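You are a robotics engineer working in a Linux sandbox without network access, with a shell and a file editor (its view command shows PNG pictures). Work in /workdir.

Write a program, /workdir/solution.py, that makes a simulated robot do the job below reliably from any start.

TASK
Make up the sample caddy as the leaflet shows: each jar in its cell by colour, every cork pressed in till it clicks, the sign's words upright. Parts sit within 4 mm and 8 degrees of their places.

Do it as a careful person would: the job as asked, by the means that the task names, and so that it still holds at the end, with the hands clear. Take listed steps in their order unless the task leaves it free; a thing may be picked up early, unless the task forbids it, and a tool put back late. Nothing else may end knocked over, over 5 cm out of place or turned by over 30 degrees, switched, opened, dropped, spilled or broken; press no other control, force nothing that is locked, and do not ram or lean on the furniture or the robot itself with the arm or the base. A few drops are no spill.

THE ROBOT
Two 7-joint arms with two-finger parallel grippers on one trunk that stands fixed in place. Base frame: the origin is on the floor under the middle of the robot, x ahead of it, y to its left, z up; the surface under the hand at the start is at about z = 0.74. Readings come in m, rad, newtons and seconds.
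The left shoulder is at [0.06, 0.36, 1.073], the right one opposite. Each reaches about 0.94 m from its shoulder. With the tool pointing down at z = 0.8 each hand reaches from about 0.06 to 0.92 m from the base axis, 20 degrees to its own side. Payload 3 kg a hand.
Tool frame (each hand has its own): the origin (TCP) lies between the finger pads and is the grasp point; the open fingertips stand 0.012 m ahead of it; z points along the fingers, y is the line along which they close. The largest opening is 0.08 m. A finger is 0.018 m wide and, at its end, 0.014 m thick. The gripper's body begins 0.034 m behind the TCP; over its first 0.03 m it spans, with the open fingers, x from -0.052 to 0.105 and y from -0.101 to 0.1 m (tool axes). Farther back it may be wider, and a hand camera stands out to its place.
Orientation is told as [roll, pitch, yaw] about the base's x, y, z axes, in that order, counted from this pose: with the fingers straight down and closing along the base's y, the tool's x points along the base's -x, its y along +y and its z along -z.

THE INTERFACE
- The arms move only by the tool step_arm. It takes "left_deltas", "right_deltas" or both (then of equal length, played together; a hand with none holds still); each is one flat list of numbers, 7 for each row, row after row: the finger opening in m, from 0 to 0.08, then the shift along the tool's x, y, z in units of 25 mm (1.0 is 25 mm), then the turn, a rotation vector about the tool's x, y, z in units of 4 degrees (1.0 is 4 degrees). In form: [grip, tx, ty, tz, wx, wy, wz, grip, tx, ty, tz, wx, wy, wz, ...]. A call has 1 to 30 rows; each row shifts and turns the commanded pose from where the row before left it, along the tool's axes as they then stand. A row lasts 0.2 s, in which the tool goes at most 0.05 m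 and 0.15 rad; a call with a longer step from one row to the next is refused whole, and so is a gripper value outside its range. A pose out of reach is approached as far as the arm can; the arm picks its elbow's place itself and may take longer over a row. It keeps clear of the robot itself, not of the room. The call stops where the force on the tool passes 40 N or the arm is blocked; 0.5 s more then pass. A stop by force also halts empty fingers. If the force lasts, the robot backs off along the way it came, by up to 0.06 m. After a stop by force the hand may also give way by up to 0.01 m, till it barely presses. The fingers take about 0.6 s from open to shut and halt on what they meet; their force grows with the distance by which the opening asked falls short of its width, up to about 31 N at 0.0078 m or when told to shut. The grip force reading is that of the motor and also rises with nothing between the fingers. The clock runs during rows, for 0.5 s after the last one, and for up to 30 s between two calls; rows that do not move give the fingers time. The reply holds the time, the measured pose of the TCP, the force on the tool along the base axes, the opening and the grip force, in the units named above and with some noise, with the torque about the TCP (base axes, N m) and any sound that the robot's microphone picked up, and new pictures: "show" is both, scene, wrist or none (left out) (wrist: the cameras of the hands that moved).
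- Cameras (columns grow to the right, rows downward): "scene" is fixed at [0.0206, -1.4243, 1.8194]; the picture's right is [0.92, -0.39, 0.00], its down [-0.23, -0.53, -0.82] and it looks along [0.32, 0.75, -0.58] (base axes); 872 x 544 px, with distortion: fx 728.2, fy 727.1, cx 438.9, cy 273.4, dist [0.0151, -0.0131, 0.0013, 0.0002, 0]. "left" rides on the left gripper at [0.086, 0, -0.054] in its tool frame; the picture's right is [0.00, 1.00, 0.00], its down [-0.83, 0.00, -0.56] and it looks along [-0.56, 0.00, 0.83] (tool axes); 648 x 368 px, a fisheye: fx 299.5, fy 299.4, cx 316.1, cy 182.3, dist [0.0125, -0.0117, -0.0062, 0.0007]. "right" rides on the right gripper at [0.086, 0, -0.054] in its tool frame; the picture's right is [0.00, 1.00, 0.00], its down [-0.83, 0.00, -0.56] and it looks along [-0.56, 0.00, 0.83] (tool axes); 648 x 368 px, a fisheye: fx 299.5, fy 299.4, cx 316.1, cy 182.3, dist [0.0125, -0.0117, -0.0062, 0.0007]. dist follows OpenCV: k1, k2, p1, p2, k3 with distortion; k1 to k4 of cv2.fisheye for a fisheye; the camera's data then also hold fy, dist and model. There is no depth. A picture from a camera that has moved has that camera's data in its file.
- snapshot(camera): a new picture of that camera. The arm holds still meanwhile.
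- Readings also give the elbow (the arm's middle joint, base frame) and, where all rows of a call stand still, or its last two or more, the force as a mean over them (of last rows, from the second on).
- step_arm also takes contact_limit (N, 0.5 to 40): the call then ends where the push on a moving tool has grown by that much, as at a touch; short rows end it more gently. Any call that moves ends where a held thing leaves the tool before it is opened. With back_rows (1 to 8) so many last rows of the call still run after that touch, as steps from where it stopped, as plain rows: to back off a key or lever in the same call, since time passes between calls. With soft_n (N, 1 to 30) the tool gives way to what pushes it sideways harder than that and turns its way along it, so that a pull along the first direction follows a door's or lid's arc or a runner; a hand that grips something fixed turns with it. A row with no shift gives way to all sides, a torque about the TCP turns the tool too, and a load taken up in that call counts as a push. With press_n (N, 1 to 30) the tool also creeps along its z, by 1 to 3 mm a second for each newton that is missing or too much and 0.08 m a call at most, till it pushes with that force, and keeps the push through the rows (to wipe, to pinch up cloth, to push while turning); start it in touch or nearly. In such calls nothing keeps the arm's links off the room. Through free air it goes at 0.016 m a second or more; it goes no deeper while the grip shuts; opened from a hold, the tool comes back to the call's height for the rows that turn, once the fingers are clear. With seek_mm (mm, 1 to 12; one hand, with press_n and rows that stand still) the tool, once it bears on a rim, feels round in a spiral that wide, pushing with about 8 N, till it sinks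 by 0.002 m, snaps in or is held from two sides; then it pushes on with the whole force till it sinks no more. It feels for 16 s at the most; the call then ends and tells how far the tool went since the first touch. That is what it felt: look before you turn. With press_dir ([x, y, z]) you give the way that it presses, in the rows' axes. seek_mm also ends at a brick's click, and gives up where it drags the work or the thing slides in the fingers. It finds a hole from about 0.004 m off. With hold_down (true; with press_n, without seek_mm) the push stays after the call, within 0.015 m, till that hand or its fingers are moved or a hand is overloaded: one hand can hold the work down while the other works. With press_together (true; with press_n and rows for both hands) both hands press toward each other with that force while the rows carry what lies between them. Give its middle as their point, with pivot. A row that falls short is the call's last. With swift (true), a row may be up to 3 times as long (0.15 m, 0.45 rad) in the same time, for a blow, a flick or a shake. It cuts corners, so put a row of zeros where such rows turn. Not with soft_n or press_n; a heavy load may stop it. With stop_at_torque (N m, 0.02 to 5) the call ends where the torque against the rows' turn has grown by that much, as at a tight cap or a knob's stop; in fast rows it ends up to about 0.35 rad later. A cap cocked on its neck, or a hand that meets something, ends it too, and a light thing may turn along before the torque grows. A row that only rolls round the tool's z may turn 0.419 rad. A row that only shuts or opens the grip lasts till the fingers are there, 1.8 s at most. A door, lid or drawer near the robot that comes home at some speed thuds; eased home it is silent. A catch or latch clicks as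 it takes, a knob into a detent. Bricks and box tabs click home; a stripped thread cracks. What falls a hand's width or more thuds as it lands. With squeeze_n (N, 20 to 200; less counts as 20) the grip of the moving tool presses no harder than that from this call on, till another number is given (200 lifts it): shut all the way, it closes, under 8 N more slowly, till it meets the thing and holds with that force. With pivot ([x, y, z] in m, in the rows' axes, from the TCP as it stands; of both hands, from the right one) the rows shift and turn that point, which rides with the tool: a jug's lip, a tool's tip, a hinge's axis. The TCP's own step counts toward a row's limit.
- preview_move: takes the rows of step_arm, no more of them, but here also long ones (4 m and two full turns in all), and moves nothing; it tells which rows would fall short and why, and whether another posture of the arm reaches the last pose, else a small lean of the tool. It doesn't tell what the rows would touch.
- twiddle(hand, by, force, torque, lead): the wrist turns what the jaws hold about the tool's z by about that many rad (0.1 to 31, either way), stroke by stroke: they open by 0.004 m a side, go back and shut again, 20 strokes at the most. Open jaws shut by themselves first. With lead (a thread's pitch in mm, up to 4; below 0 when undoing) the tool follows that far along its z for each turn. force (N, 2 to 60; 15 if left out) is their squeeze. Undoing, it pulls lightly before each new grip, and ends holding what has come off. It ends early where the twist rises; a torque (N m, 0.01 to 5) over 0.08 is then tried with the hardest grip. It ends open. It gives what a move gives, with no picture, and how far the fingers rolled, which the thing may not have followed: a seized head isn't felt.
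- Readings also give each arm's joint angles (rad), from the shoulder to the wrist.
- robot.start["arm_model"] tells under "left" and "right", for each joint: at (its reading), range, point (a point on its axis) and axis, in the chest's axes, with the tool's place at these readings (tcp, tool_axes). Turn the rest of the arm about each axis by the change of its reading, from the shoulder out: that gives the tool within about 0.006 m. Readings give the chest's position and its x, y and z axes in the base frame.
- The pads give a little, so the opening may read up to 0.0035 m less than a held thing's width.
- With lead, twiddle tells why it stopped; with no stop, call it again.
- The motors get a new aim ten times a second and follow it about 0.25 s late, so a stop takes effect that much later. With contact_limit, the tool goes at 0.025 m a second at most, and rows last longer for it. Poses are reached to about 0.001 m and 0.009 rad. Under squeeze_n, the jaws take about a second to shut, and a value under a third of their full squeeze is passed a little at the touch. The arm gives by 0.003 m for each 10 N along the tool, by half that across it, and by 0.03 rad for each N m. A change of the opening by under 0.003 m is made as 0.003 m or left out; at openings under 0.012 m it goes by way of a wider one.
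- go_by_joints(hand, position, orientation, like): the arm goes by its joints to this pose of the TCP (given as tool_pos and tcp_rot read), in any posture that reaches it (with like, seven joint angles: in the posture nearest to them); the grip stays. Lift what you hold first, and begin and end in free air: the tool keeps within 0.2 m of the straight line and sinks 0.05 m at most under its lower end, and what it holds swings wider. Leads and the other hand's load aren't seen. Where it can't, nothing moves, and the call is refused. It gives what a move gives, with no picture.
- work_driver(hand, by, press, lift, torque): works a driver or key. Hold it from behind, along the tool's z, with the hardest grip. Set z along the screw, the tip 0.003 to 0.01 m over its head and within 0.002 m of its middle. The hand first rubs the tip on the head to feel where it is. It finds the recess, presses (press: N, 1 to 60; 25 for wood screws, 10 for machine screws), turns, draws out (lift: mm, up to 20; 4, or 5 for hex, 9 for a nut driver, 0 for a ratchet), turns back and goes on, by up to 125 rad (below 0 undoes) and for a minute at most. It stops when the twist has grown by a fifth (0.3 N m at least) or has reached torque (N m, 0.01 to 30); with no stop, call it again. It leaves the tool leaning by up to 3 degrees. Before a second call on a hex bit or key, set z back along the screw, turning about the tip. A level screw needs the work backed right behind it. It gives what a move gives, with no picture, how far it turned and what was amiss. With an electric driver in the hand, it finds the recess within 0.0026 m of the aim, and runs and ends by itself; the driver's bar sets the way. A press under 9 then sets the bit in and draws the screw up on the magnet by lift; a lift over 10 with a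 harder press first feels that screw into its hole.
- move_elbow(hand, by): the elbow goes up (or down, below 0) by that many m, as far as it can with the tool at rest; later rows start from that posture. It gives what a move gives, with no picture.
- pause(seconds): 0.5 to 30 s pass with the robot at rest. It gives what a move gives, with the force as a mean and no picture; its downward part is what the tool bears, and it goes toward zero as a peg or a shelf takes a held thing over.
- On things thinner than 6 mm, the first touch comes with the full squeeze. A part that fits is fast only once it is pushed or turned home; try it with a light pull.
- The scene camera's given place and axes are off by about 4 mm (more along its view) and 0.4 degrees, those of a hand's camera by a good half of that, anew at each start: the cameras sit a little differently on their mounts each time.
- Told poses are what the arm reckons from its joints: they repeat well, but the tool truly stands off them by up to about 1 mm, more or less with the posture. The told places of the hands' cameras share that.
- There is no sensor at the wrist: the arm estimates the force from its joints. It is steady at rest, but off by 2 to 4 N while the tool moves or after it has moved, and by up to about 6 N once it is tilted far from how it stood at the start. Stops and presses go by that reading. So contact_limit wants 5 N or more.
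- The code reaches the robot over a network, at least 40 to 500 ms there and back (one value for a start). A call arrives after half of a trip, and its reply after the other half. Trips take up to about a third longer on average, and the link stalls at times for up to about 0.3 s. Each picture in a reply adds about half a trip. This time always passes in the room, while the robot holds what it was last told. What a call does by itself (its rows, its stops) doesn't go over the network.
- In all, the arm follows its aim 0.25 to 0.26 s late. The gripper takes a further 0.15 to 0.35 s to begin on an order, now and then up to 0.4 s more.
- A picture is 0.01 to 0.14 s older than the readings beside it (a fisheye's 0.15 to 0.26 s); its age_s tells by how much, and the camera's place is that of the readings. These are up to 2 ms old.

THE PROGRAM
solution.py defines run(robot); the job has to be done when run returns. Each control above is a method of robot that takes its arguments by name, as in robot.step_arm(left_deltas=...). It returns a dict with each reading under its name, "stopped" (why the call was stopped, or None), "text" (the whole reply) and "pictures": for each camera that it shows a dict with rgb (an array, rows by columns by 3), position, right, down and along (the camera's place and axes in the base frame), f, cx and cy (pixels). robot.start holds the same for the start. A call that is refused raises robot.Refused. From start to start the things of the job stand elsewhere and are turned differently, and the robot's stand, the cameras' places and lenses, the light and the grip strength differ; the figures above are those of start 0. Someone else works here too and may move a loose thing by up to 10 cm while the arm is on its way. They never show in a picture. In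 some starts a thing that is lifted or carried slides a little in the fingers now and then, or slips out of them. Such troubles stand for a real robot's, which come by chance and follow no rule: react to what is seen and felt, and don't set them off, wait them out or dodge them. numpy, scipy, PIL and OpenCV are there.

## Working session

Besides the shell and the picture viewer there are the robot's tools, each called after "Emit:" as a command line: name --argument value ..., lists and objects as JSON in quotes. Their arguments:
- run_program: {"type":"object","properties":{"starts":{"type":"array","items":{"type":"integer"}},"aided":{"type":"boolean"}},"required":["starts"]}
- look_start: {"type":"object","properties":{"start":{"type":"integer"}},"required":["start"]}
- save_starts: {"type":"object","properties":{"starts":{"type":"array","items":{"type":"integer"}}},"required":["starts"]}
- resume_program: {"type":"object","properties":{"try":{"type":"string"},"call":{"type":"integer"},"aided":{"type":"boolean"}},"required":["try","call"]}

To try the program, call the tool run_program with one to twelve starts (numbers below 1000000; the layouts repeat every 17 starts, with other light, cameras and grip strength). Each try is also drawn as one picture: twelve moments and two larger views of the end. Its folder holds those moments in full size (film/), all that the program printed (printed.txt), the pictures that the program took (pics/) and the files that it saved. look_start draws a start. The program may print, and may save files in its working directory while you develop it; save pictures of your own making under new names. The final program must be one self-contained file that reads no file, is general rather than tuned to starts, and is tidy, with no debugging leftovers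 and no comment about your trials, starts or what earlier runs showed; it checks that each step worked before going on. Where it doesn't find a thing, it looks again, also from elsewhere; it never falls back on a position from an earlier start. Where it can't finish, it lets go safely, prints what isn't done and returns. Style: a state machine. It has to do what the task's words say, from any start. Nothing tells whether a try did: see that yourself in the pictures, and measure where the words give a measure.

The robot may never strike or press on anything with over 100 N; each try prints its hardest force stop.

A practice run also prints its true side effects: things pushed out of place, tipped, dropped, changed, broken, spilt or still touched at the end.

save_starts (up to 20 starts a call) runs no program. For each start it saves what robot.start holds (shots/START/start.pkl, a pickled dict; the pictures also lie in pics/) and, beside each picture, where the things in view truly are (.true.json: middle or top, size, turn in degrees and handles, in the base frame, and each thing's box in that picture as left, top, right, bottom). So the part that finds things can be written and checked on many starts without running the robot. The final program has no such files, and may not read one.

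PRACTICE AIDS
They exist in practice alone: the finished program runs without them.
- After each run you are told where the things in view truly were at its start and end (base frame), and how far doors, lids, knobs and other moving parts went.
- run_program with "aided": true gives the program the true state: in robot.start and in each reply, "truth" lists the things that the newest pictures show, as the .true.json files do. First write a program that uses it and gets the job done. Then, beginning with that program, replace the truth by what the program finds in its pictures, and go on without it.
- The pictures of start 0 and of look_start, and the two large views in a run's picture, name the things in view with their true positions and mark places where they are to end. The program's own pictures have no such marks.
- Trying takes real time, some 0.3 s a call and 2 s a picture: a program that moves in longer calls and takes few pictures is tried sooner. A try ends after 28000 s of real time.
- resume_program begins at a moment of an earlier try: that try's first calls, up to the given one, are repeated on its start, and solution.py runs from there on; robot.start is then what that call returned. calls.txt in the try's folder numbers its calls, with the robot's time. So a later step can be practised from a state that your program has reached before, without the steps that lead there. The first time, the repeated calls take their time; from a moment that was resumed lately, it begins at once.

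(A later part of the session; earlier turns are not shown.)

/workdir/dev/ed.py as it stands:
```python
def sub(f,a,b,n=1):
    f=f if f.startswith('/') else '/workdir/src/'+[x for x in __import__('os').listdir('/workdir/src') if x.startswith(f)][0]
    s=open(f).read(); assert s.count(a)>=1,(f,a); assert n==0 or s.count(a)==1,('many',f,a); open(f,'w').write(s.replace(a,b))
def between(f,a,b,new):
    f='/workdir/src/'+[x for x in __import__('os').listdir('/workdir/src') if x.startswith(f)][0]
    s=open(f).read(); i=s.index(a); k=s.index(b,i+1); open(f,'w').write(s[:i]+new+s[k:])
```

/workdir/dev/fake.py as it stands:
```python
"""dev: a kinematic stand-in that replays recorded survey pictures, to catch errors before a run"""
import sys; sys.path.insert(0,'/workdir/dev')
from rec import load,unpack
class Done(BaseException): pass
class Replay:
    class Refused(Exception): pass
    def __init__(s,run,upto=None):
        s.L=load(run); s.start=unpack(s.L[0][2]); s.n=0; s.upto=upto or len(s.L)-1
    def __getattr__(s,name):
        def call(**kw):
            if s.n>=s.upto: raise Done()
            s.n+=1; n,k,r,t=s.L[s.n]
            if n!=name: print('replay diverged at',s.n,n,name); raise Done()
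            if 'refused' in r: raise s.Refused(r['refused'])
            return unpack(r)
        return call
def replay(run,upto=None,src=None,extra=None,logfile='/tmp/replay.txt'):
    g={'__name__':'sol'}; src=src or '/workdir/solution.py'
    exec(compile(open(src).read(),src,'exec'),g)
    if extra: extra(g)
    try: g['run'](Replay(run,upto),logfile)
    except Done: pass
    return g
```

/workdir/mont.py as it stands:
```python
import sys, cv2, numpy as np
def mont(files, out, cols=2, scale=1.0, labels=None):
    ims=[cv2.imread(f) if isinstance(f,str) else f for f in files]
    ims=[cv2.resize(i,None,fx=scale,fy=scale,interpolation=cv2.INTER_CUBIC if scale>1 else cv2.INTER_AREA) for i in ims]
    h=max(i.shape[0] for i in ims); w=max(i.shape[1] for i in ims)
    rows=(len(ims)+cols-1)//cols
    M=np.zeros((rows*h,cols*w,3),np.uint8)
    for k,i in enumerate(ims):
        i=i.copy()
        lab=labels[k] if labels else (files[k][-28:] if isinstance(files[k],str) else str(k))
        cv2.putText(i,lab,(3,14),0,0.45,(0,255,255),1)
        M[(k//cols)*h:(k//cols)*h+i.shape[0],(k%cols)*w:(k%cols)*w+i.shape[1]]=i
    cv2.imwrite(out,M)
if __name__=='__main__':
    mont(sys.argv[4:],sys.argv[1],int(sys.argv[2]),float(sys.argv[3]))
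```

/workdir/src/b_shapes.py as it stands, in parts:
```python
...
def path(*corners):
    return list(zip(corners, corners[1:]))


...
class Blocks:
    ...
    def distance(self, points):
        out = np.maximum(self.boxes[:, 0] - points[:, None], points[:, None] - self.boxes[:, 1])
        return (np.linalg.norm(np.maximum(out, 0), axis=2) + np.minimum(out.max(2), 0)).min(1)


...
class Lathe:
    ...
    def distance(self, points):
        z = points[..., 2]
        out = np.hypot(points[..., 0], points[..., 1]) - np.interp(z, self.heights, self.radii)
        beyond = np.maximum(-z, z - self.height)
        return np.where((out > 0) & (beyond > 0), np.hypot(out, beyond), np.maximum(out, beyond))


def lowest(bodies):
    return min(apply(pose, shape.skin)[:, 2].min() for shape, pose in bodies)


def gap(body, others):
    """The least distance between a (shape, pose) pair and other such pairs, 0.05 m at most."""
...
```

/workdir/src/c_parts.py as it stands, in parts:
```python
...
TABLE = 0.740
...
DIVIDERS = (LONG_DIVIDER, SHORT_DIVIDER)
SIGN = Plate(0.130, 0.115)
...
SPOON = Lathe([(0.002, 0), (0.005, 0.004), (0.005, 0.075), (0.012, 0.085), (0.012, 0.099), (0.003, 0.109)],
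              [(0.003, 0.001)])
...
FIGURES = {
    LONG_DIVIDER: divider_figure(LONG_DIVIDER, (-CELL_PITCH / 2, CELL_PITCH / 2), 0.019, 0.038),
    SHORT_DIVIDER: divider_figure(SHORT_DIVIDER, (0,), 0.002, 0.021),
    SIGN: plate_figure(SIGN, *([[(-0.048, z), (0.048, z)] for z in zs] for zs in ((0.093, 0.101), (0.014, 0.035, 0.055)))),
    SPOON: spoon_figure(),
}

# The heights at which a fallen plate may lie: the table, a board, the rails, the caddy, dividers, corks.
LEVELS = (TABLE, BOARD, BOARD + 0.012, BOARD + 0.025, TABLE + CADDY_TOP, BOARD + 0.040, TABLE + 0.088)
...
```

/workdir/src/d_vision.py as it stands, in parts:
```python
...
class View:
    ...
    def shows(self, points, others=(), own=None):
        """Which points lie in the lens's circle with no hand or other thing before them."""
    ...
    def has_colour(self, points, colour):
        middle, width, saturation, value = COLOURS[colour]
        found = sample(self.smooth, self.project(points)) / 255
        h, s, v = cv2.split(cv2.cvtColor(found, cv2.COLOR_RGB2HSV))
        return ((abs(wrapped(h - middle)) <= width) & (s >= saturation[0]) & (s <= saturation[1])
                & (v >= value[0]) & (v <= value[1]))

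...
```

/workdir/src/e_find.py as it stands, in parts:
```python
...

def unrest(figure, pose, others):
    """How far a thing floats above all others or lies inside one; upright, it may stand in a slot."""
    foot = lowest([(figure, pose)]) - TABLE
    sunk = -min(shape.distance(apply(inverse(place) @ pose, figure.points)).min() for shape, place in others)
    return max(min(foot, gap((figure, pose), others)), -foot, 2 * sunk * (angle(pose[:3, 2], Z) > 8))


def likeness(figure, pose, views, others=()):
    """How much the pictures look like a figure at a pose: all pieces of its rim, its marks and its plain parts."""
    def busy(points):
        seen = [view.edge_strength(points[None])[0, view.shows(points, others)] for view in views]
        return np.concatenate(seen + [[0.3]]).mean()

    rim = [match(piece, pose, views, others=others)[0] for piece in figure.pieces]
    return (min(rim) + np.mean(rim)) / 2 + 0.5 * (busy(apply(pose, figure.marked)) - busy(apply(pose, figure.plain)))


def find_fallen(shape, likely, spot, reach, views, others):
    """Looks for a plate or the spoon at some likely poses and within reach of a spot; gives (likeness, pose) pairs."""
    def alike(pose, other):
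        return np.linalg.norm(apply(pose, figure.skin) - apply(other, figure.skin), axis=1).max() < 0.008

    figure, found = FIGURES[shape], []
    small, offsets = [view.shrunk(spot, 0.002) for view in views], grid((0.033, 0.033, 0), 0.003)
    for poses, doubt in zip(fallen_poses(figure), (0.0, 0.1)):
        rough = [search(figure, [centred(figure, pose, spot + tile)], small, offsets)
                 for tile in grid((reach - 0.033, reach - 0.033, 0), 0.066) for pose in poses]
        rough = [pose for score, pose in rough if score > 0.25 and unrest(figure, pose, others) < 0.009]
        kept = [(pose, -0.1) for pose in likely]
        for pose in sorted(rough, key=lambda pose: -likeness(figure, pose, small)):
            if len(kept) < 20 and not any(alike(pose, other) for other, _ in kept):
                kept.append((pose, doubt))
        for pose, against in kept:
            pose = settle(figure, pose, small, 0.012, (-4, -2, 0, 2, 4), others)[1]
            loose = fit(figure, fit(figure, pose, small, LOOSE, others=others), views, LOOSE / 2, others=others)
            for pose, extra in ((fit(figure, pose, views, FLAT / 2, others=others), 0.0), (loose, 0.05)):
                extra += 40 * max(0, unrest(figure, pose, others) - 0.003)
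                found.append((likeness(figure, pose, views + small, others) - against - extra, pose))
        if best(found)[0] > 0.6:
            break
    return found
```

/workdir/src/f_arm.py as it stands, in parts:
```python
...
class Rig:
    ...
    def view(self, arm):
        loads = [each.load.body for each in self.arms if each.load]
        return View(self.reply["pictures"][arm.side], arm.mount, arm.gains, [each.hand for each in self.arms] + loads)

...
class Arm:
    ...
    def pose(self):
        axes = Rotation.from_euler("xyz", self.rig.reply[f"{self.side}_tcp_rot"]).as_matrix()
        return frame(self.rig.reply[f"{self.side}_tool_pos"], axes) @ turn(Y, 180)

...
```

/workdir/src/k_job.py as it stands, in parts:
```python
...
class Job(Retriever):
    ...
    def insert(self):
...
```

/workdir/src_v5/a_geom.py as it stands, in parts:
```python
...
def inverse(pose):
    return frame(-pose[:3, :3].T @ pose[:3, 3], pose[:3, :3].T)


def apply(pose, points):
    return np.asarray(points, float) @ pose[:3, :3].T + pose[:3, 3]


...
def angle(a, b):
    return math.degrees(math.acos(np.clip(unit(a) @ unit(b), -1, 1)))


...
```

```bash
cd /workdir; grep -v "settle\|cork 0\|round 0\|scoop False" runs/026_start120/log.txt | sed -n '/find_fallen long/,$p' | cut -c1-250 | head -90; cat dev/toy.py; cat dev/t73.py
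```

```text
[137 592.8 c150] == find_fallen long divider
[138 596.2 c150]   play l 13   [469.8 370.3 1019.9] err [-0.2 0.3 -0.1] [-0.15 -0.09 0.13] w 79.8 F [0.7, -0.9, 0.0] j3 -0.3  | true [515 -1 741] tilt 90 yaw -105.0
[139 600.1 c150]   play r 13 L  [452.5 -17.9 945.9] err [0.1 0.1 -0.7] [0.12 0.11 -0.10] w 80.0 F [1.3, -0.8, 0.3] j3 0.6  | true [515 -1 741] tilt 90 yaw -105.0
[140 604.4 c150]   play r 14 L  [481.7 -54.7 946.4] err [-0.0 0.1 -0.2] [-0.11 0.02 0.00] w 80.0 F [1.1, 1.6, 0.2] j3 0.6  | true [515 -1 741] tilt 90 yaw -105.0
[140 604.4 c165]     fallen 1.06 [514.9 -1.0 741.5] lean 90 x -105
[140 604.4 c165]     fallen 1.06 [514.9 -1.0 741.5] lean 90 x -105
[140 604.4 c165]     fallen 1.06 [514.9 -1.0 741.5] lean 90 x -105
[140 604.4 c165]   see_fallen long divider centre [514.9 -1.0 741.5] lean 90 x-heading -105 top-heading 165  | vs truth [-0.1 0.0 0.5] tilt 90 yaw -105.0
[140 604.4 c181] == retrieve long divider
[141 638.6 c181]   play r 14 L  [509.9 -0.8 866.3] err [-0.2 0.0 0.6] [0.12 0.11 -0.02] w 80.0 F [1.1, -0.8, 0.3] j3 0.4  | true [515 -1 741] tilt 90 yaw -105.0
[142 642.9 c182]   play r 14 L  [514.1 -5.7 866.3] err [0.2 -0.0 0.6] [-0.08 0.19 0.14] w 80.0 F [1.8, 0.6, 1.5] j3 0.6  | true [515 -1 741] tilt 90 yaw -105.0
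[142 642.9 c190]     fallen 1.22 [514.8 -0.3 741.5] lean 90 x -105
[142 642.9 c190]     fallen 1.17 [514.5 -0.2 742.7] lean 90 x -105
[142 642.9 c190]     fallen 1.12 [514.8 -0.3 741.5] lean 90 x -105
[142 642.9 c190]   see_fallen long divider centre [514.8 -0.3 741.5] lean 90 x-heading -105 top-heading 165  | vs truth [-0.2 0.7 0.5] tilt 90 yaw -105.0
[142 642.9 c190]   < take_fallen False
[142 642.9 c190] == lay_out long divider
[142 642.9 c190]   < carry False
[142 642.9 c190] == drag long divider
[142 642.9 c191]   < slide False
[142 642.9 c191] TROUBLE the long divider cannot be moved
[142 642.9 c191] == recover long divider
[143 654.7 c191]   play r 6  {'contact_limit': 25} [514.2 -5.4 915.7] err [0.3 0.3 -0.0] [-0.08 0.19 0.14] w 80.0 F [1.7, 1.0, 0.0] j3 0.7  | true [515 -1 741] tilt 90 yaw -105.0
[143 654.7 c191] == find_fallen long divider
[144 658.8 c191]   play r 14 L  [478.5 0.6 947.3] err [0.3 -0.2 0.7] [0.11 -0.12 0.15] w 80.0 F [3.2, 0.3, 0.4] j3 0.5  | true [515 -1 741] tilt 90 yaw -105.0
[145 663.2 c191]   play r 14 L  [507.9 -36.2 946.7] err [0.5 -0.1 0.1] [0.02 0.11 -0.03] w 80.0 F [1.1, 1.9, -0.2] j3 0.7  | true [515 -1 741] tilt 90 yaw -105.0
[145 663.2 c210]     fallen 1.10 [514.6 -0.4 741.5] lean 90 x -105
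[145 663.2 c210]     fallen 1.10 [514.6 -0.4 741.5] lean 90 x -105
[145 663.2 c210]     fallen 1.10 [514.6 -0.4 741.5] lean 90 x -105
[145 663.2 c210]   see_fallen long divider centre [514.6 -0.4 741.5] lean 90 x-heading -105 top-heading 165  | vs truth [-0.4 0.6 0.5] tilt 90 yaw -105.0
[145 663.2 c228] == retrieve long divider
[146 697.4 c228]   play r 14 L  [510.0 -0.3 866.8] err [0.2 -0.0 1.1] [-0.23 0.01 0.22] w 80.0 F [1.8, -0.4, 2.3] j3 0.4  | true [515 -1 741] tilt 90 yaw -105.0
[147 701.8 c228]   play r 14 L  [514.2 -5.2 866.8] err [0.5 -0.1 1.1] [-0.15 0.15 0.26] w 80.0 F [2.8, 0.8, -0.6] j3 0.6  | true [515 -1 741] tilt 90 yaw -105.0
[147 701.8 c237]     fallen 1.21 [514.7 -0.5 741.5] lean 90 x -105
[147 701.8 c237]     fallen 1.18 [514.3 -0.3 743.1] lean 90 x -105
[147 701.8 c237]     fallen 1.11 [514.7 -0.5 741.5] lean 90 x -105
[147 701.8 c237]   see_fallen long divider centre [514.7 -0.5 741.5] lean 90 x-heading -105 top-heading 165  | vs truth [-0.3 0.5 0.5] tilt 90 yaw -105.0
[147 701.8 c237]   < take_fallen False
[147 701.8 c237] == lay_out long divider
[147 701.8 c237]   < carry False
[147 701.8 c237] == drag long divider
[147 701.8 c238]   < slide False
[147 701.8 c238] TROUBLE the long divider cannot be moved
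[147 701.8 c238] == recover long divider
[148 714.2 c238]   play r 6  {'contact_limit': 25} [513.6 -4.9 916.4] err [-0.1 0.2 0.7] [-0.15 0.15 0.26] w 80.0 F [3.2, 0.4, -2.2] j3 0.7  | true [515 -1 741] tilt 90 yaw -105.0
[148 714.2 c238] == give_up long divider
[148 714.2 c238] == find_fallen first short divider
[149 718.8 c238]   play r 16 L  [622.6 -95.7 946.7] err [0.6 0.6 0.1] [0.11 0.15 0.01] w 80.0 F [1.6, 2.1, 0.6] j3 0.4  | true [657 -107 749] tilt 90 yaw -96.0
[150 723.0 c238]   play r 14 L  [641.0 -139.1 947.1] err [0.6 0.5 0.5] [-0.15 0.08 0.34] w 80.0 F [1.3, 1.2, 0.9] j3 0.6  | true [657 -107 749] tilt 90 yaw -96.0
[150 723.0 c255]     fallen 1.13 [657.2 -105.5 749.5] lean 90 x -96
[150 723.0 c255]     fallen 1.13 [657.2 -105.5 749.5] lean 90 x -96
[150 723.0 c255]     fallen 1.12 [657.3 -105.5 749.5] lean 90 x -96
[150 723.0 c255]   see_fallen first short divider centre [657.2 -105.5 749.5] lean 90 x-heading -96 top-heading 174  | vs truth [0.2 1.5 0.5] tilt 90 yaw -96.0
[150 723.0 c274] == retrieve first short divider
[151 757.2 c275]   play r 14 L  [653.6 -103.6 873.9] err [0.9 0.5 0.2] [0.08 0.27 0.13] w 80.0 F [1.4, -0.8, 0.0] j3 0.3  | true [657 -107 749] tilt 90 yaw -96.0
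[152 761.5 c275]   play r 14 L  [655.7 -109.7 874.4] err [0.6 0.1 0.7] [-0.05 -0.10 0.11] w 80.0 F [1.9, 1.0, 1.0] j3 0.5  | true [657 -107 749] tilt 90 yaw -96.0
[152 761.5 c281]     fallen 1.24 [657.1 -105.6 749.5] lean 90 x -96
[152 761.5 c281]     fallen 1.20 [656.7 -105.8 750.7] lean 89 x -96
[152 761.5 c281]     fallen 1.14 [657.1 -105.6 749.5] lean 90 x -96
[152 761.5 c281]   see_fallen first short divider centre [657.1 -105.6 749.5] lean 90 x-heading -96 top-heading 174  | vs truth [0.1 1.4 0.5] tilt 90 yaw -96.0
[152 761.5 c281]   < take_fallen False
[152 761.5 c281] == lay_out first short divider
[152 761.5 c281]   < carry False
[152 761.5 c281] == drag first short divider
[153 772.4 c282]   play r 12   [657.9 -104.9 777.4] err [0.8 0.7 0.4] [0.23 -0.02 0.16] w 52.0 F [1.5, 0.8, 1.2] j3 0.3  | true [657 -107 749] tilt 90 yaw -96.0
[154 775.8 c282]   play r 12  {'contact_limit': 7} [657.4 -104.4 763.4] err [0.3 1.2 0.0] [0.11 -0.01 0.16] w 52.0 F [0.7, 0.4, 2.3] j3 0.3  | true [657 -107 749] tilt 90 yaw -96.0
[154 775.8 c282]     TEXT ['stopped in row 12 (right hand): TOUCH']
[155 779.3 c282]   play r 14  {'press_n': 8} [588.5 -175.9 763.1] err [2.1 0.4 -0.3] [0.08 -0.30 0.21] w 51.8 F [5.3, 3.0, 7.0] j3 0.2  | true [597 -167 749] tilt 90 yaw -94.0
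[156 780.5 c282]   play r 2   [586.8 -176.5 808.7] err [0.0 0.0 0.0] [0.11 -0.01 0.21] w 52.0 F [3.2, 0.4, -0.9] j3 0.3  | true [597 -168 749] tilt 90 yaw -94.0
[156 780.5 c282]   < slide True
[156 780.5 c282] == retrieve first short divider
[157 782.9 c282]   play r 5 L  [584.3 -174.1 874.9] err [0.2 0.1 0.1] [0.28 0.26 0.39] w 80.0 F [1.9, 0.1, 1.0] j3 0.3  | true [597 -168 749] tilt 90 yaw -94.0
[158 787.2 c282]   play r 14 L  [586.1 -179.9 875.0] err [-0.0 0.1 0.2] [-0.00 0.00 0.26] w 80.0 F [1.8, -0.1, 0.2] j3 0.5  | true [597 -168 749] tilt 90 yaw -94.0
[158 787.2 c288]     fallen 1.24 [596.5 -166.5 750.6] lean 90 x -94
[158 787.2 c288]     fallen 1.20 [596.4 -166.5 750.7] lean 89 x -94
[158 787.2 c288]     fallen 1.14 [596.8 -166.2 749.5] lean 90 x -94
[158 787.2 c288]   see_fallen first short divider centre [596.5 -166.5 750.6] lean 90 x-heading -94 top-heading 176  | vs truth [-0.5 1.5 1.6] tilt 90 yaw -94.0
[158 787.2 c288]   < take_fallen False
[158 787.2 c288] == lay_out first short divider
[159 796.4 c289]   play r 6   [596.5 -166.6 774.8] err [0.0 -0.1 -0.1] [0.13 0.22 0.30] w 52.0 F [2.8, -0.2, 2.0] j3 0.5  | true [597 -168 749] tilt 90 yaw -94.0
[160 799.5 c289]   play r 12  {'contact_limit': 7} [596.9 -166.5 760.1] err [0.4 -0.0 2.2] [0.11 -0.01 0.24] w 51.8 F [-0.2, -0.2, 6.1] j3 0.4  | true [597 -168 749] tilt 90 yaw -94.0
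[161 800.7 c289]   play r 1   [597.6 -166.6 760.3] err [0.0 0.0 0.0] [0.00 0.00 0.00] w 38.9 F [0.2, 0.8, 1.0] j3 0.4  | true [597 -168 750] tilt 90 yaw -94.0
[161 800.7 c289]     TEXT ['stopped in row 1 (right hand): the force on the tool passed its limit at 40 N (the readings are from after the']
[162 801.7 c289]   play r 1   [597.6 -166.6 760.4] err [0.0 0.0 0.1] [0.00 -0.00 -0.06] w 38.9 F [1.3, 0.5, 0.2] j3 0.4  | true [597 -168 750] tilt 90 yaw -94.0
[162 801.7 c289]   < pinch None
[163 806.1 c289]   play r 17   [411.8 -75.9 809.5] err [0.3 0.1 -0.5] [-0.12 -0.11 0.13] w 38.9 F [1.7, 0.7, 1.8] j3 0.9  | vs truth [-1.2 0.1 0.2] tilt 90 yaw 0.0
[164 809.2 c289]   play r 12  {'contact_limit': 7} [411.1 -75.5 793.4] err [-0.4 0.5 0.4] [-0.12 -0.11 0.02] w 38.9 F [2.6, 0.6, 1.9] j3 0.8  | vs truth [-1.9 0.5 0.1] tilt 90 yaw 0.0
[165 810.5 c289]   play r 1   [411.2 -75.6 792.9] err [-0.3 0.4 -0.1] [-0.12 -0.11 0.02] w 51.9 F [3.9, 0.2, 1.4] j3 0.8  | true [413 -76 741] tilt 90 yaw 0.0
[166 811.6 c289]   play r 2   [411.0 -75.9 842.7] err [-0.5 0.1 -0.3] [-0.12 -0.23 -0.04] w 51.9 F [2.0, 0.3, -2.1] j3 1.0  | true [413 -76 741] tilt 90 yaw 0.0
[166 811.6 c289]   < carry True
"""dev: the planning alone, on a kinematic robot whose world does what the program expects"""
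import sys, pickle, time, os; sys.path.insert(0,'/workdir/dev')
from fake import Replay
from rec import unpack
import glob
exec(compile(''.join(open(f).read() for f in sorted(glob.glob('/workdir/src/[a-z]_*.py'))),'src','exec'),globals())
class Toy:
    class Refused(Exception): pass
    def __init__(s,j):
        s.j=j; s.r=dict(j.rig.reply); s.r['pictures']=j.rig.robot.start['pictures']; s.pose={a.side:a.aim for a in j.rig.arms}; s.shut={'left':0,'right':0}; s.n=0; s.low=[]
    def out(s,**k):
        s.n+=1; s.r=dict(s.r,text='',stopped=None)
        for a in s.j.rig.arms:
            P=s.pose[a.side]; s.r[a.side+'_tool_pos']=origin(P).tolist(); s.r[a.side+'_tcp_rot']=Rotation.from_matrix((P@turn(Y,180))[:3,:3]).as_euler('xyz').tolist(); s.r[a.side+'_ft_force']=[0,0,0]
        return s.r
    def step_arm(s,**k):
        s.r=dict(s.r)
        for a in s.j.rig.arms:
            if (rows:=k.get(a.side+'_deltas')):
                q=np.array(s.r[a.side+'_joint angles'])
                for g,*v in np.reshape(rows,(-1,7)):
                    s.pose[a.side]=s.pose[a.side]@frame(np.array(v[:3])*.025,rotation(np.radians(np.array(v[3:])*4))); q=a.chain.solve(s.pose[a.side],q,None,3)
                s.r[a.side+'_joint angles']=q.tolist(); s.r[a.side+'_gripper_width']=g if g>0 else s.shut[a.side]; s.r['time_s']+=len(rows)/7*.2+1
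        return s.out()
    def go_by_joints(s,hand,like,**k): s.r=dict(s.r); s.r[hand+'_joint angles']=like; return s.out()
def scene_of(run): return pickle.load(open('/workdir/data/toy_%s.pkl'%run,'rb'))
LOG=[]
def wrap(owner,name,f):
    g=getattr(owner,name); setattr(owner,name,lambda *a,**k: f(g,*a,**k))
def job_of(run):
    d=scene_of(run)
    class R: start=unpack(d['start'])
    j=Job(R); s=j.scene; j.rig.reply=d['reply']
    for a,p in zip(j.rig.arms,d['aims']): a.aim=p
    s.area=d['area']; s.room=[(room_shape(s.area),np.eye(4))]; s.set_caddy(d['caddy']); s.set_rack(d['rack']); s.boards=d['boards']; j.rack_trail=[origin(d['rack'])]
    if d['leaflet'] is not None: s.leaflet.seen_at(d['leaflet'])
    for c,p in d['jars'].items():
        if p is not None: s.jars[c].seen_at(p)
    s.overview=d['spots']; j.unseen=[Thing('cork',CORK,p) for p in d['corks']]
    j.rig.robot=Toy(j); return j
colour_map=lambda views,*a: views
Rig.view=lambda rig,arm: arm.imagined_view(arm.pose,[])
for n in ('see_caddy','see_rack','see_leaflet'): setattr(Scene,n,lambda *a: None)
Scene.see_load=lambda s,arm,v: arm.load.pose
Worker.watch=lambda *a: []
settle=lambda shape,pose,*a,**k:(1,pose)
search=lambda shape,poses,*a,**k:(1,poses[len(poses)//2])
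fit=lambda shape,pose,*a,**k:pose
match=lambda *a,**k:[1]
def see_fallen(s,part,*a):
    P=part.pose
    if angle(P[:3,2],Z)>80:
        foot=lowest([(FIGURES[part.shape],P)]); P=moved(P,Z*(min(LEVELS,key=lambda l:abs(l-foot))-foot))
    part.seen_at(P@turn(Z,180*(P[2,1]<0)))
Scene.see_fallen=see_fallen
def _w(g,j,arm,thing,x,widths): j.rig.robot.shut[arm.side]=np.mean(widths); return g(j,arm,thing,x,widths)
wrap(Job,'close_on',_w); wrap(Job,'grip_fallen',_w)
def lying(shape,x,y,yaw,level,flip=0):
    P=turn(Z,yaw)@turn(X,90); F=FIGURES[shape]
    return centred(F,moved(P,Z*(level-lowest([(F,P)]))),np.array([x,y,0]))
def go(j,verbose=False,until=None):
    state=State.CHOOSE; trace=[]
    while state is not State.END and state is not State.RETURN_RACK and len(trace)<200:
        if state is not State.CHOOSE: trace.append(state.name.lower())
        if verbose: print(state.name,j.part and j.part.name,j.part and np.round(j.part.centre,3),j.part and round(heading(j.part.pose[:3,0])))
        try: state=getattr(j,state.name.lower())()
        except Trouble as t:
            trace.append('!'+str(t)); 
            if verbose: print('TROUBLE',t)
            if sum(x[0]=='!' for x in trace)>2: break
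            state=j.after(t,state)
    return trace

def see_corks(s,views):
    j=JOB[0]; s.loose_corks+=j.unseen; j.unseen=[]
Scene.see_corks=see_corks
JOB=[None]
_jo=job_of
def job_of(run): JOB[0]=_jo(run); return JOB[0]
from toy import *
import re,ast
def setup(run,name,pose):
    j=job_of(run); s=j.scene; part=next(p for p in s.parts if p.name==name)
    for p in s.parts[:s.parts.index(part)] if name!='sign' else []:
        p.in_rack=None; p.stage=Stage.DONE; p.seen_at(s.caddy.pose@p.seat)
    if name=='spoon': j.unseen=[]
    j.given_up|=set(s.parts)-{part}
    if name!='sign':
        s.sign.in_rack=None; j.park(j.left); j.rig.robot.shut['left']=.003; j.left.jaws(0); j.left.take(s.sign,inverse(usual_grip(SIGN,1)))
    else:
        for p in s.dividers+[s.spoon]: pass
    part.in_rack=None; part.pose=pose(part.shape,s); part.sure=False
    return j,part
def cases():
    for f in sorted(glob.glob('/workdir/data/toy_*.pkl')):
        run=f.split('toy_')[1][:-4]
        for l in open('/workdir/runs/%s/log.txt'%run):
            m=re.search(r'DATA (.*) close \d+ (\{.*)',l)
            if m: yield run,m.group(1),ast.literal_eval(m.group(2))
if __name__=='__main__':
  for k,(run,name,t) in enumerate(cases()):
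    if sys.argv[1:] and str(k) not in sys.argv[1:]: continue
    if abs(t['tilt']-90)>8: print(k,run,name,t['centre'],t['tilt'],'skipped'); continue
    for flip in (0,180):
        t0=time.process_time()
        j,part=setup(run,name,lambda sh,s: lying(sh,*t['centre'][:2],t['yaw']+flip,t['foot_top_z'][0]+.001*(name=='spoon')))
        tr=go(j,len(sys.argv)>1); print(k,run,name,t['centre'],t['yaw']+flip,'OK' if part.stage is Stage.DONE else 'FAIL','%.0fs'%(time.process_time()-t0),' '.join(x for x in tr if x not in ('retrieve','find_fallen','recover','press','check'))[:150],flush=True)
```

```bash
cd /workdir; cat > /tmp/ed1.py <<'EOF'
import sys; sys.path.insert(0,'/workdir/dev')
from ed import *
# --- colours of fallen parts
sub('c_','''# The heights at which a fallen plate may lie''','''# What colour a figure shows at which of its points, and on what share of them at least.
TINTS = {FIGURES[plate]: [(FIGURES[plate].plain, "tan", 0.6)] for plate in DIVIDERS}
TINTS[FIGURES[SIGN]] = [(FIGURES[SIGN].marked, "white", 0.15), (FIGURES[SIGN].plain, "table", 0.6)]
TINTS[FIGURES[SPOON]] = [(np.outer(np.linspace(0.005, 0.1, 20), Z), "tan", 0.6)]

# The heights at which a fallen plate may lie''')
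between('e_','def unrest','def likeness','''def unrest(figure, pose, others):
    """How far a thing floats above all others or lies inside one; upright, it may stand in a slot."""
    foot = lowest([(figure, pose)]) - TABLE
    rim = np.maximum(apply(pose, figure.points), (-np.inf, -np.inf, TABLE + 0.004))
    sunk = -min(shape.distance(apply(inverse(place), rim)).min() for shape, place in others)
    return max(min(foot, gap((figure, pose), others)), -foot, 2 * sunk * (angle(pose[:3, 2], Z) > 8))


def has_tints(figure, pose, views, others):
    """Whether each of a figure's colours shows in one of the pictures."""
    def share(view, points, colour):
        seen = view.has_colour(points[None], colour)[0, view.shows(points, others)]
        return seen.sum() / (len(seen) + 1)

    return all(any(share(view, apply(pose, points), colour) > least for view in views)
               for points, colour, least in TINTS[figure])


''')
sub('e_','''        rough = [pose for score, pose in rough if score > 0.25 and unrest(figure, pose, others) < 0.009]
''','''        rough = [pose for score, pose in rough
                 if score > 0.25 and has_tints(figure, pose, views, ()) and unrest(figure, pose, others) < 0.009]
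''')
sub('e_','''                extra += 40 * max(0, unrest(figure, pose, others) - 0.003)
                found.append((likeness(figure, pose, views + small, others) - against - extra, pose))
''','''                extra += 40 * max(0, unrest(figure, pose, others) - 0.003)
                if has_tints(figure, pose, views, others):
                    found.append((likeness(figure, pose, views + small, others) - against - extra, pose))
''')
EOF
python3 /tmp/ed1.py; cat dev/t60.py | head -40; ls dev/t6*.py; cat dev/t62.py
```

```text
exec(open('/workdir/dev/vz.py').read())
import ast
def cases(pattern='019_start*'):
    out=[]
    for d in sorted(glob.glob('/workdir/runs/'+pattern)):
        run=os.path.basename(d); wide=None
        for l in open(d+'/log.txt'):
            m=re.search(r'DATA (.*) wide (\d+) (\d+) spot \[(.*?)\] (.*)',l)
            if m:
                out.append(dict(run=run,name=m.group(1),wide=int(m.group(3)),spot=np.array(m.group(4).split(),float),truth=ast.literal_eval(m.group(5)),close=None))
            m=re.search(r'DATA (.*) close (\d+) (.*)',l)
            if m: out[-1].update(close=int(m.group(2)),truth=ast.literal_eval(m.group(3)))
    return out
_cache={}
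def pics(run,n):
    if _cache.get('run')!=run: _cache.update(run=run,L=loadn(run),M=mounts_of(run))
    L=_cache['L']; idx=[i for i in range(n+1) if L[i][2].get('pictures')][-2:]
    return [views_of(L[i][2],_cache['M'])[0] for i in idx]
if __name__=='__main__':
    ims=[]
    for c in cases():
        if sys.argv[1] in c['name'] and c['close']:
            for v in pics(c['run'],c['close']):
                u=v.project(np.array([c['truth']['centre']]))[0]
                im=cv2.getRectSubPix(np.clip(v.rgb[:,:,::-1]*1.2,0,255).astype(np.uint8),(300,230),(float(u[0]),float(max(u[1],115))))
                im=cv2.rotate(im,cv2.ROTATE_180); cv2.putText(im,c['run'][-3:]+' '+c['name'][:5],(3,15),0,.5,(0,255,255),1); ims.append(im)
    while len(ims)%6: ims.append(ims[0]*0)
    cv2.imwrite('/workdir/v/a.png',np.vstack([np.hstack(ims[i:i+6]) for i in range(0,len(ims),6)]))
dev/t6.py
dev/t60.py
dev/t61.py
dev/t62.py
exec(open('/workdir/dev/t61.py').read().rsplit('if __name__',1)[0])
# features at the true pose
for i,c in enumerate(data()):
    t=c['truth']; F=FIGURES[c['shape']]; out=[]
    for key in ('widev','closev'):
        V=c[key]; small=[v.shrunk(np.array(t['centre']),.0025) for v in V]; r=[]
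        for sg in (1,-1):
          for fl in (0,180):
            P=turned(F,tpose_of(t,c['shape'],sg),tpose_of(t,c['shape'],sg)[:3,1],fl)
            Q=fit(F,fit(F,P,small,LOOSE/3,others=c['others']),V,LOOSE/3,others=c['others']); r.append((likeness(F,Q,V,c['others']),(P,Q)))
        s,(P,Q)=best(r)
        b=lambda p,V: np.concatenate([v.edge_strength(apply(Q,p)[None])[0,v.shows(apply(Q,p),c['others'])] for v in V]+[[.3]]).mean()
        out.append('%.2f rim %s mk %.2f pl %.2f | sm %.2f rim %s un %.0f'%(s,np.round([match(p,Q,V,others=c['others'])[0] for p in F.pieces],2),b(F.marked,V),b(F.plain,V),likeness(F,P,small),np.round([match(p,Q,small,others=c['others'])[0] for p in F.pieces],2),1000*unrest(F,Q,c['others'])))
    print(i,c['name'][:5],t['tilt'],*out,sep='  ')
```

```bash
cd /workdir; cat dev/t61.py; cat dev/vz.py | head -20
```

```text
exec(open('/workdir/dev/t60.py').read().split("if __name__")[0])
def tpose_of(t,shape,sign=1):
    return shift(*t['centre'])@turn(Z,t['yaw'])@turn(X,sign*t['tilt'])@shift(0,0,-shape.height/2)
def build():
    out=[]
    for c in cases():
        if not c['close']: continue
        wide=pics(c['run'],c['wide']); close=pics(c['run'],c['close']); L=_cache['L']; T={}
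        for l in L[:c['close']+1]:
            for t in l[2].get('truth',[]):
                if t['name']=='sample caddy': T['caddy']=t
        first={t['name']:t for l in L[:5] for t in l[2].get('truth',[])}
        log=open('/workdir/runs/'+c['run']+'/log.txt').read().split('DATA '+c['name']+' wide')[0]
        m=[m for m in re.finditer(r'settle [\d.]+ \[(\S+) (\S+) 748.0\] tilt 0.0 yaw (\S+)',log)][-1]
        others=[(CADDY,shift(*T['caddy']['centre'][:2],TABLE)@turn(Z,T['caddy']['yaw'])),(RACK,shift(float(m.group(1))/1e3,float(m.group(2))/1e3,BOARD)@turn(Z,float(m.group(3))))]
        now=L[c['close']][2]['truth']+L[c['wide']][2]['truth']; seen=[]
        for t in now:
            if 'divider' in t['name'] and t['tilt']<2 and not any(np.linalg.norm(np.subtract(t['centre'],s))<.005 for s in seen+[c['truth']['centre']]):
                sh=LONG_DIVIDER if 'long' in t['name'] else SHORT_DIVIDER; others.append((sh,tpose_of(t,sh))); seen.append(t['centre'])
        def pk(v): return (v.picture,inverse(v.told)@v.camera,v.gains,[(round(1000*2*(s.boxes[3][:,1].max()*-1)),p) for s,p in v.blockers])
        names={CADDY:'CADDY',RACK:'RACK',LONG_DIVIDER:'LONG_DIVIDER',SHORT_DIVIDER:'SHORT_DIVIDER'}
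        out.append(dict(c,widev=[pk(v) for v in wide],closev=[pk(v) for v in close],others=[(names[s],p) for s,p in others]))
    pickle.dump(out,open('/workdir/data/fallen.pkl','wb'))
def data():
    for c in pickle.load(open('/workdir/data/fallen.pkl','rb')):
        for k in('widev','closev'): c[k]=[View(p,m,g,[(hand_shape(w),q) for w,q in b]) for p,m,g,b in c[k]]
        c['others']=[(globals()[n],p) for n,p in c['others']]
        c['shape']={'long':LONG_DIVIDER,'firs':SHORT_DIVIDER,'seco':SHORT_DIVIDER,'spoo':SPOON,'sign':SIGN}[c['name'][:4]]
        yield c
def err(c,pose):
    t=c['truth']; s=c['shape']; d=(apply(pose,s.centre)-t['centre'])*1000
    yaw=heading(pose[:3,0]) if s is not SPOON else heading(pose[:3,2])+90
    return 'd [%5.1f %5.1f %5.1f] tilt %3.0f/%3d yaw %4.1f top>%4.0f'%(*d,angle(pose[:3,2],Z),t['tilt'],wrapped(2*(yaw-t['yaw']))/2,heading(pose[:3,2]))
if __name__=='__main__':
    if sys.argv[1]=='build': build()
    else:
        k,n=map(int,sys.argv[2].split('/'))
        for i,c in enumerate(data()):
            if i%n!=k or not re.search(sys.argv[1],c['run'][-3:]+c['name']): continue
            t0=time.process_time(); sh=c['shape']; s,p=find_fallen(sh,shift(*c['spot'][:2],.9),c['spot'],.1,c['widev'],c['others']); t1=time.process_time()
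            s2,p2=find_fallen(sh,p,apply(p,sh.centre),.03,c['closev'],c['others'])
            print(i,c['run'][-3:],c['name'][:5],'%.2f'%s,err(c,p),'| %.2f'%s2,err(c,p2),'%.0fs+%.0f'%(t1-t0,time.process_time()-t1),flush=True)
import sys,glob,os,time
sys.path.insert(0,'/workdir'); sys.path.insert(0,'/workdir/dev')
os.environ['OPENBLAS_NUM_THREADS']='1'
for f in sorted(glob.glob('/workdir/src/[a-z]_*.py')): exec(compile(open(f).read(),f,'exec'))
from rec import load,unpack
from mont import mont
np.set_printoptions(precision=4,suppress=True,linewidth=160)
def tpose(r,h): return frame(r[h+'_tool_pos'],Rotation.from_euler('xyz',r[h+'_tcp_rot']).as_matrix()@np.diag([-1.,1,-1]))
GAINS={'left':np.ones(3,np.float32),'right':np.ones(3,np.float32)}
def views_of(r,mounts=None):
    r=unpack(r); bl=[(hand_shape(round(r[h+'_gripper_width']*1000)),tpose(r,h)) for h in ('left','right')]
    out=[]
    for h in ('left','right'):
        if h in (r.get('pictures') or {}):
            v=View(r['pictures'][h],np.eye(4) if mounts is None else mounts[h],GAINS[h],bl); v.side=h; v.tool=tpose(r,h); out.append(v)
    return out
def draw(view,things,scale=2,crop=None,gain=1.3,others=(),rot=True):
    im=cv2.resize(np.clip(view.rgb[:,:,::-1]*gain,0,255).astype(np.uint8),None,fx=scale,fy=scale,interpolation=cv2.INTER_CUBIC)
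    allp=[]
    for shape,pose in things:
```

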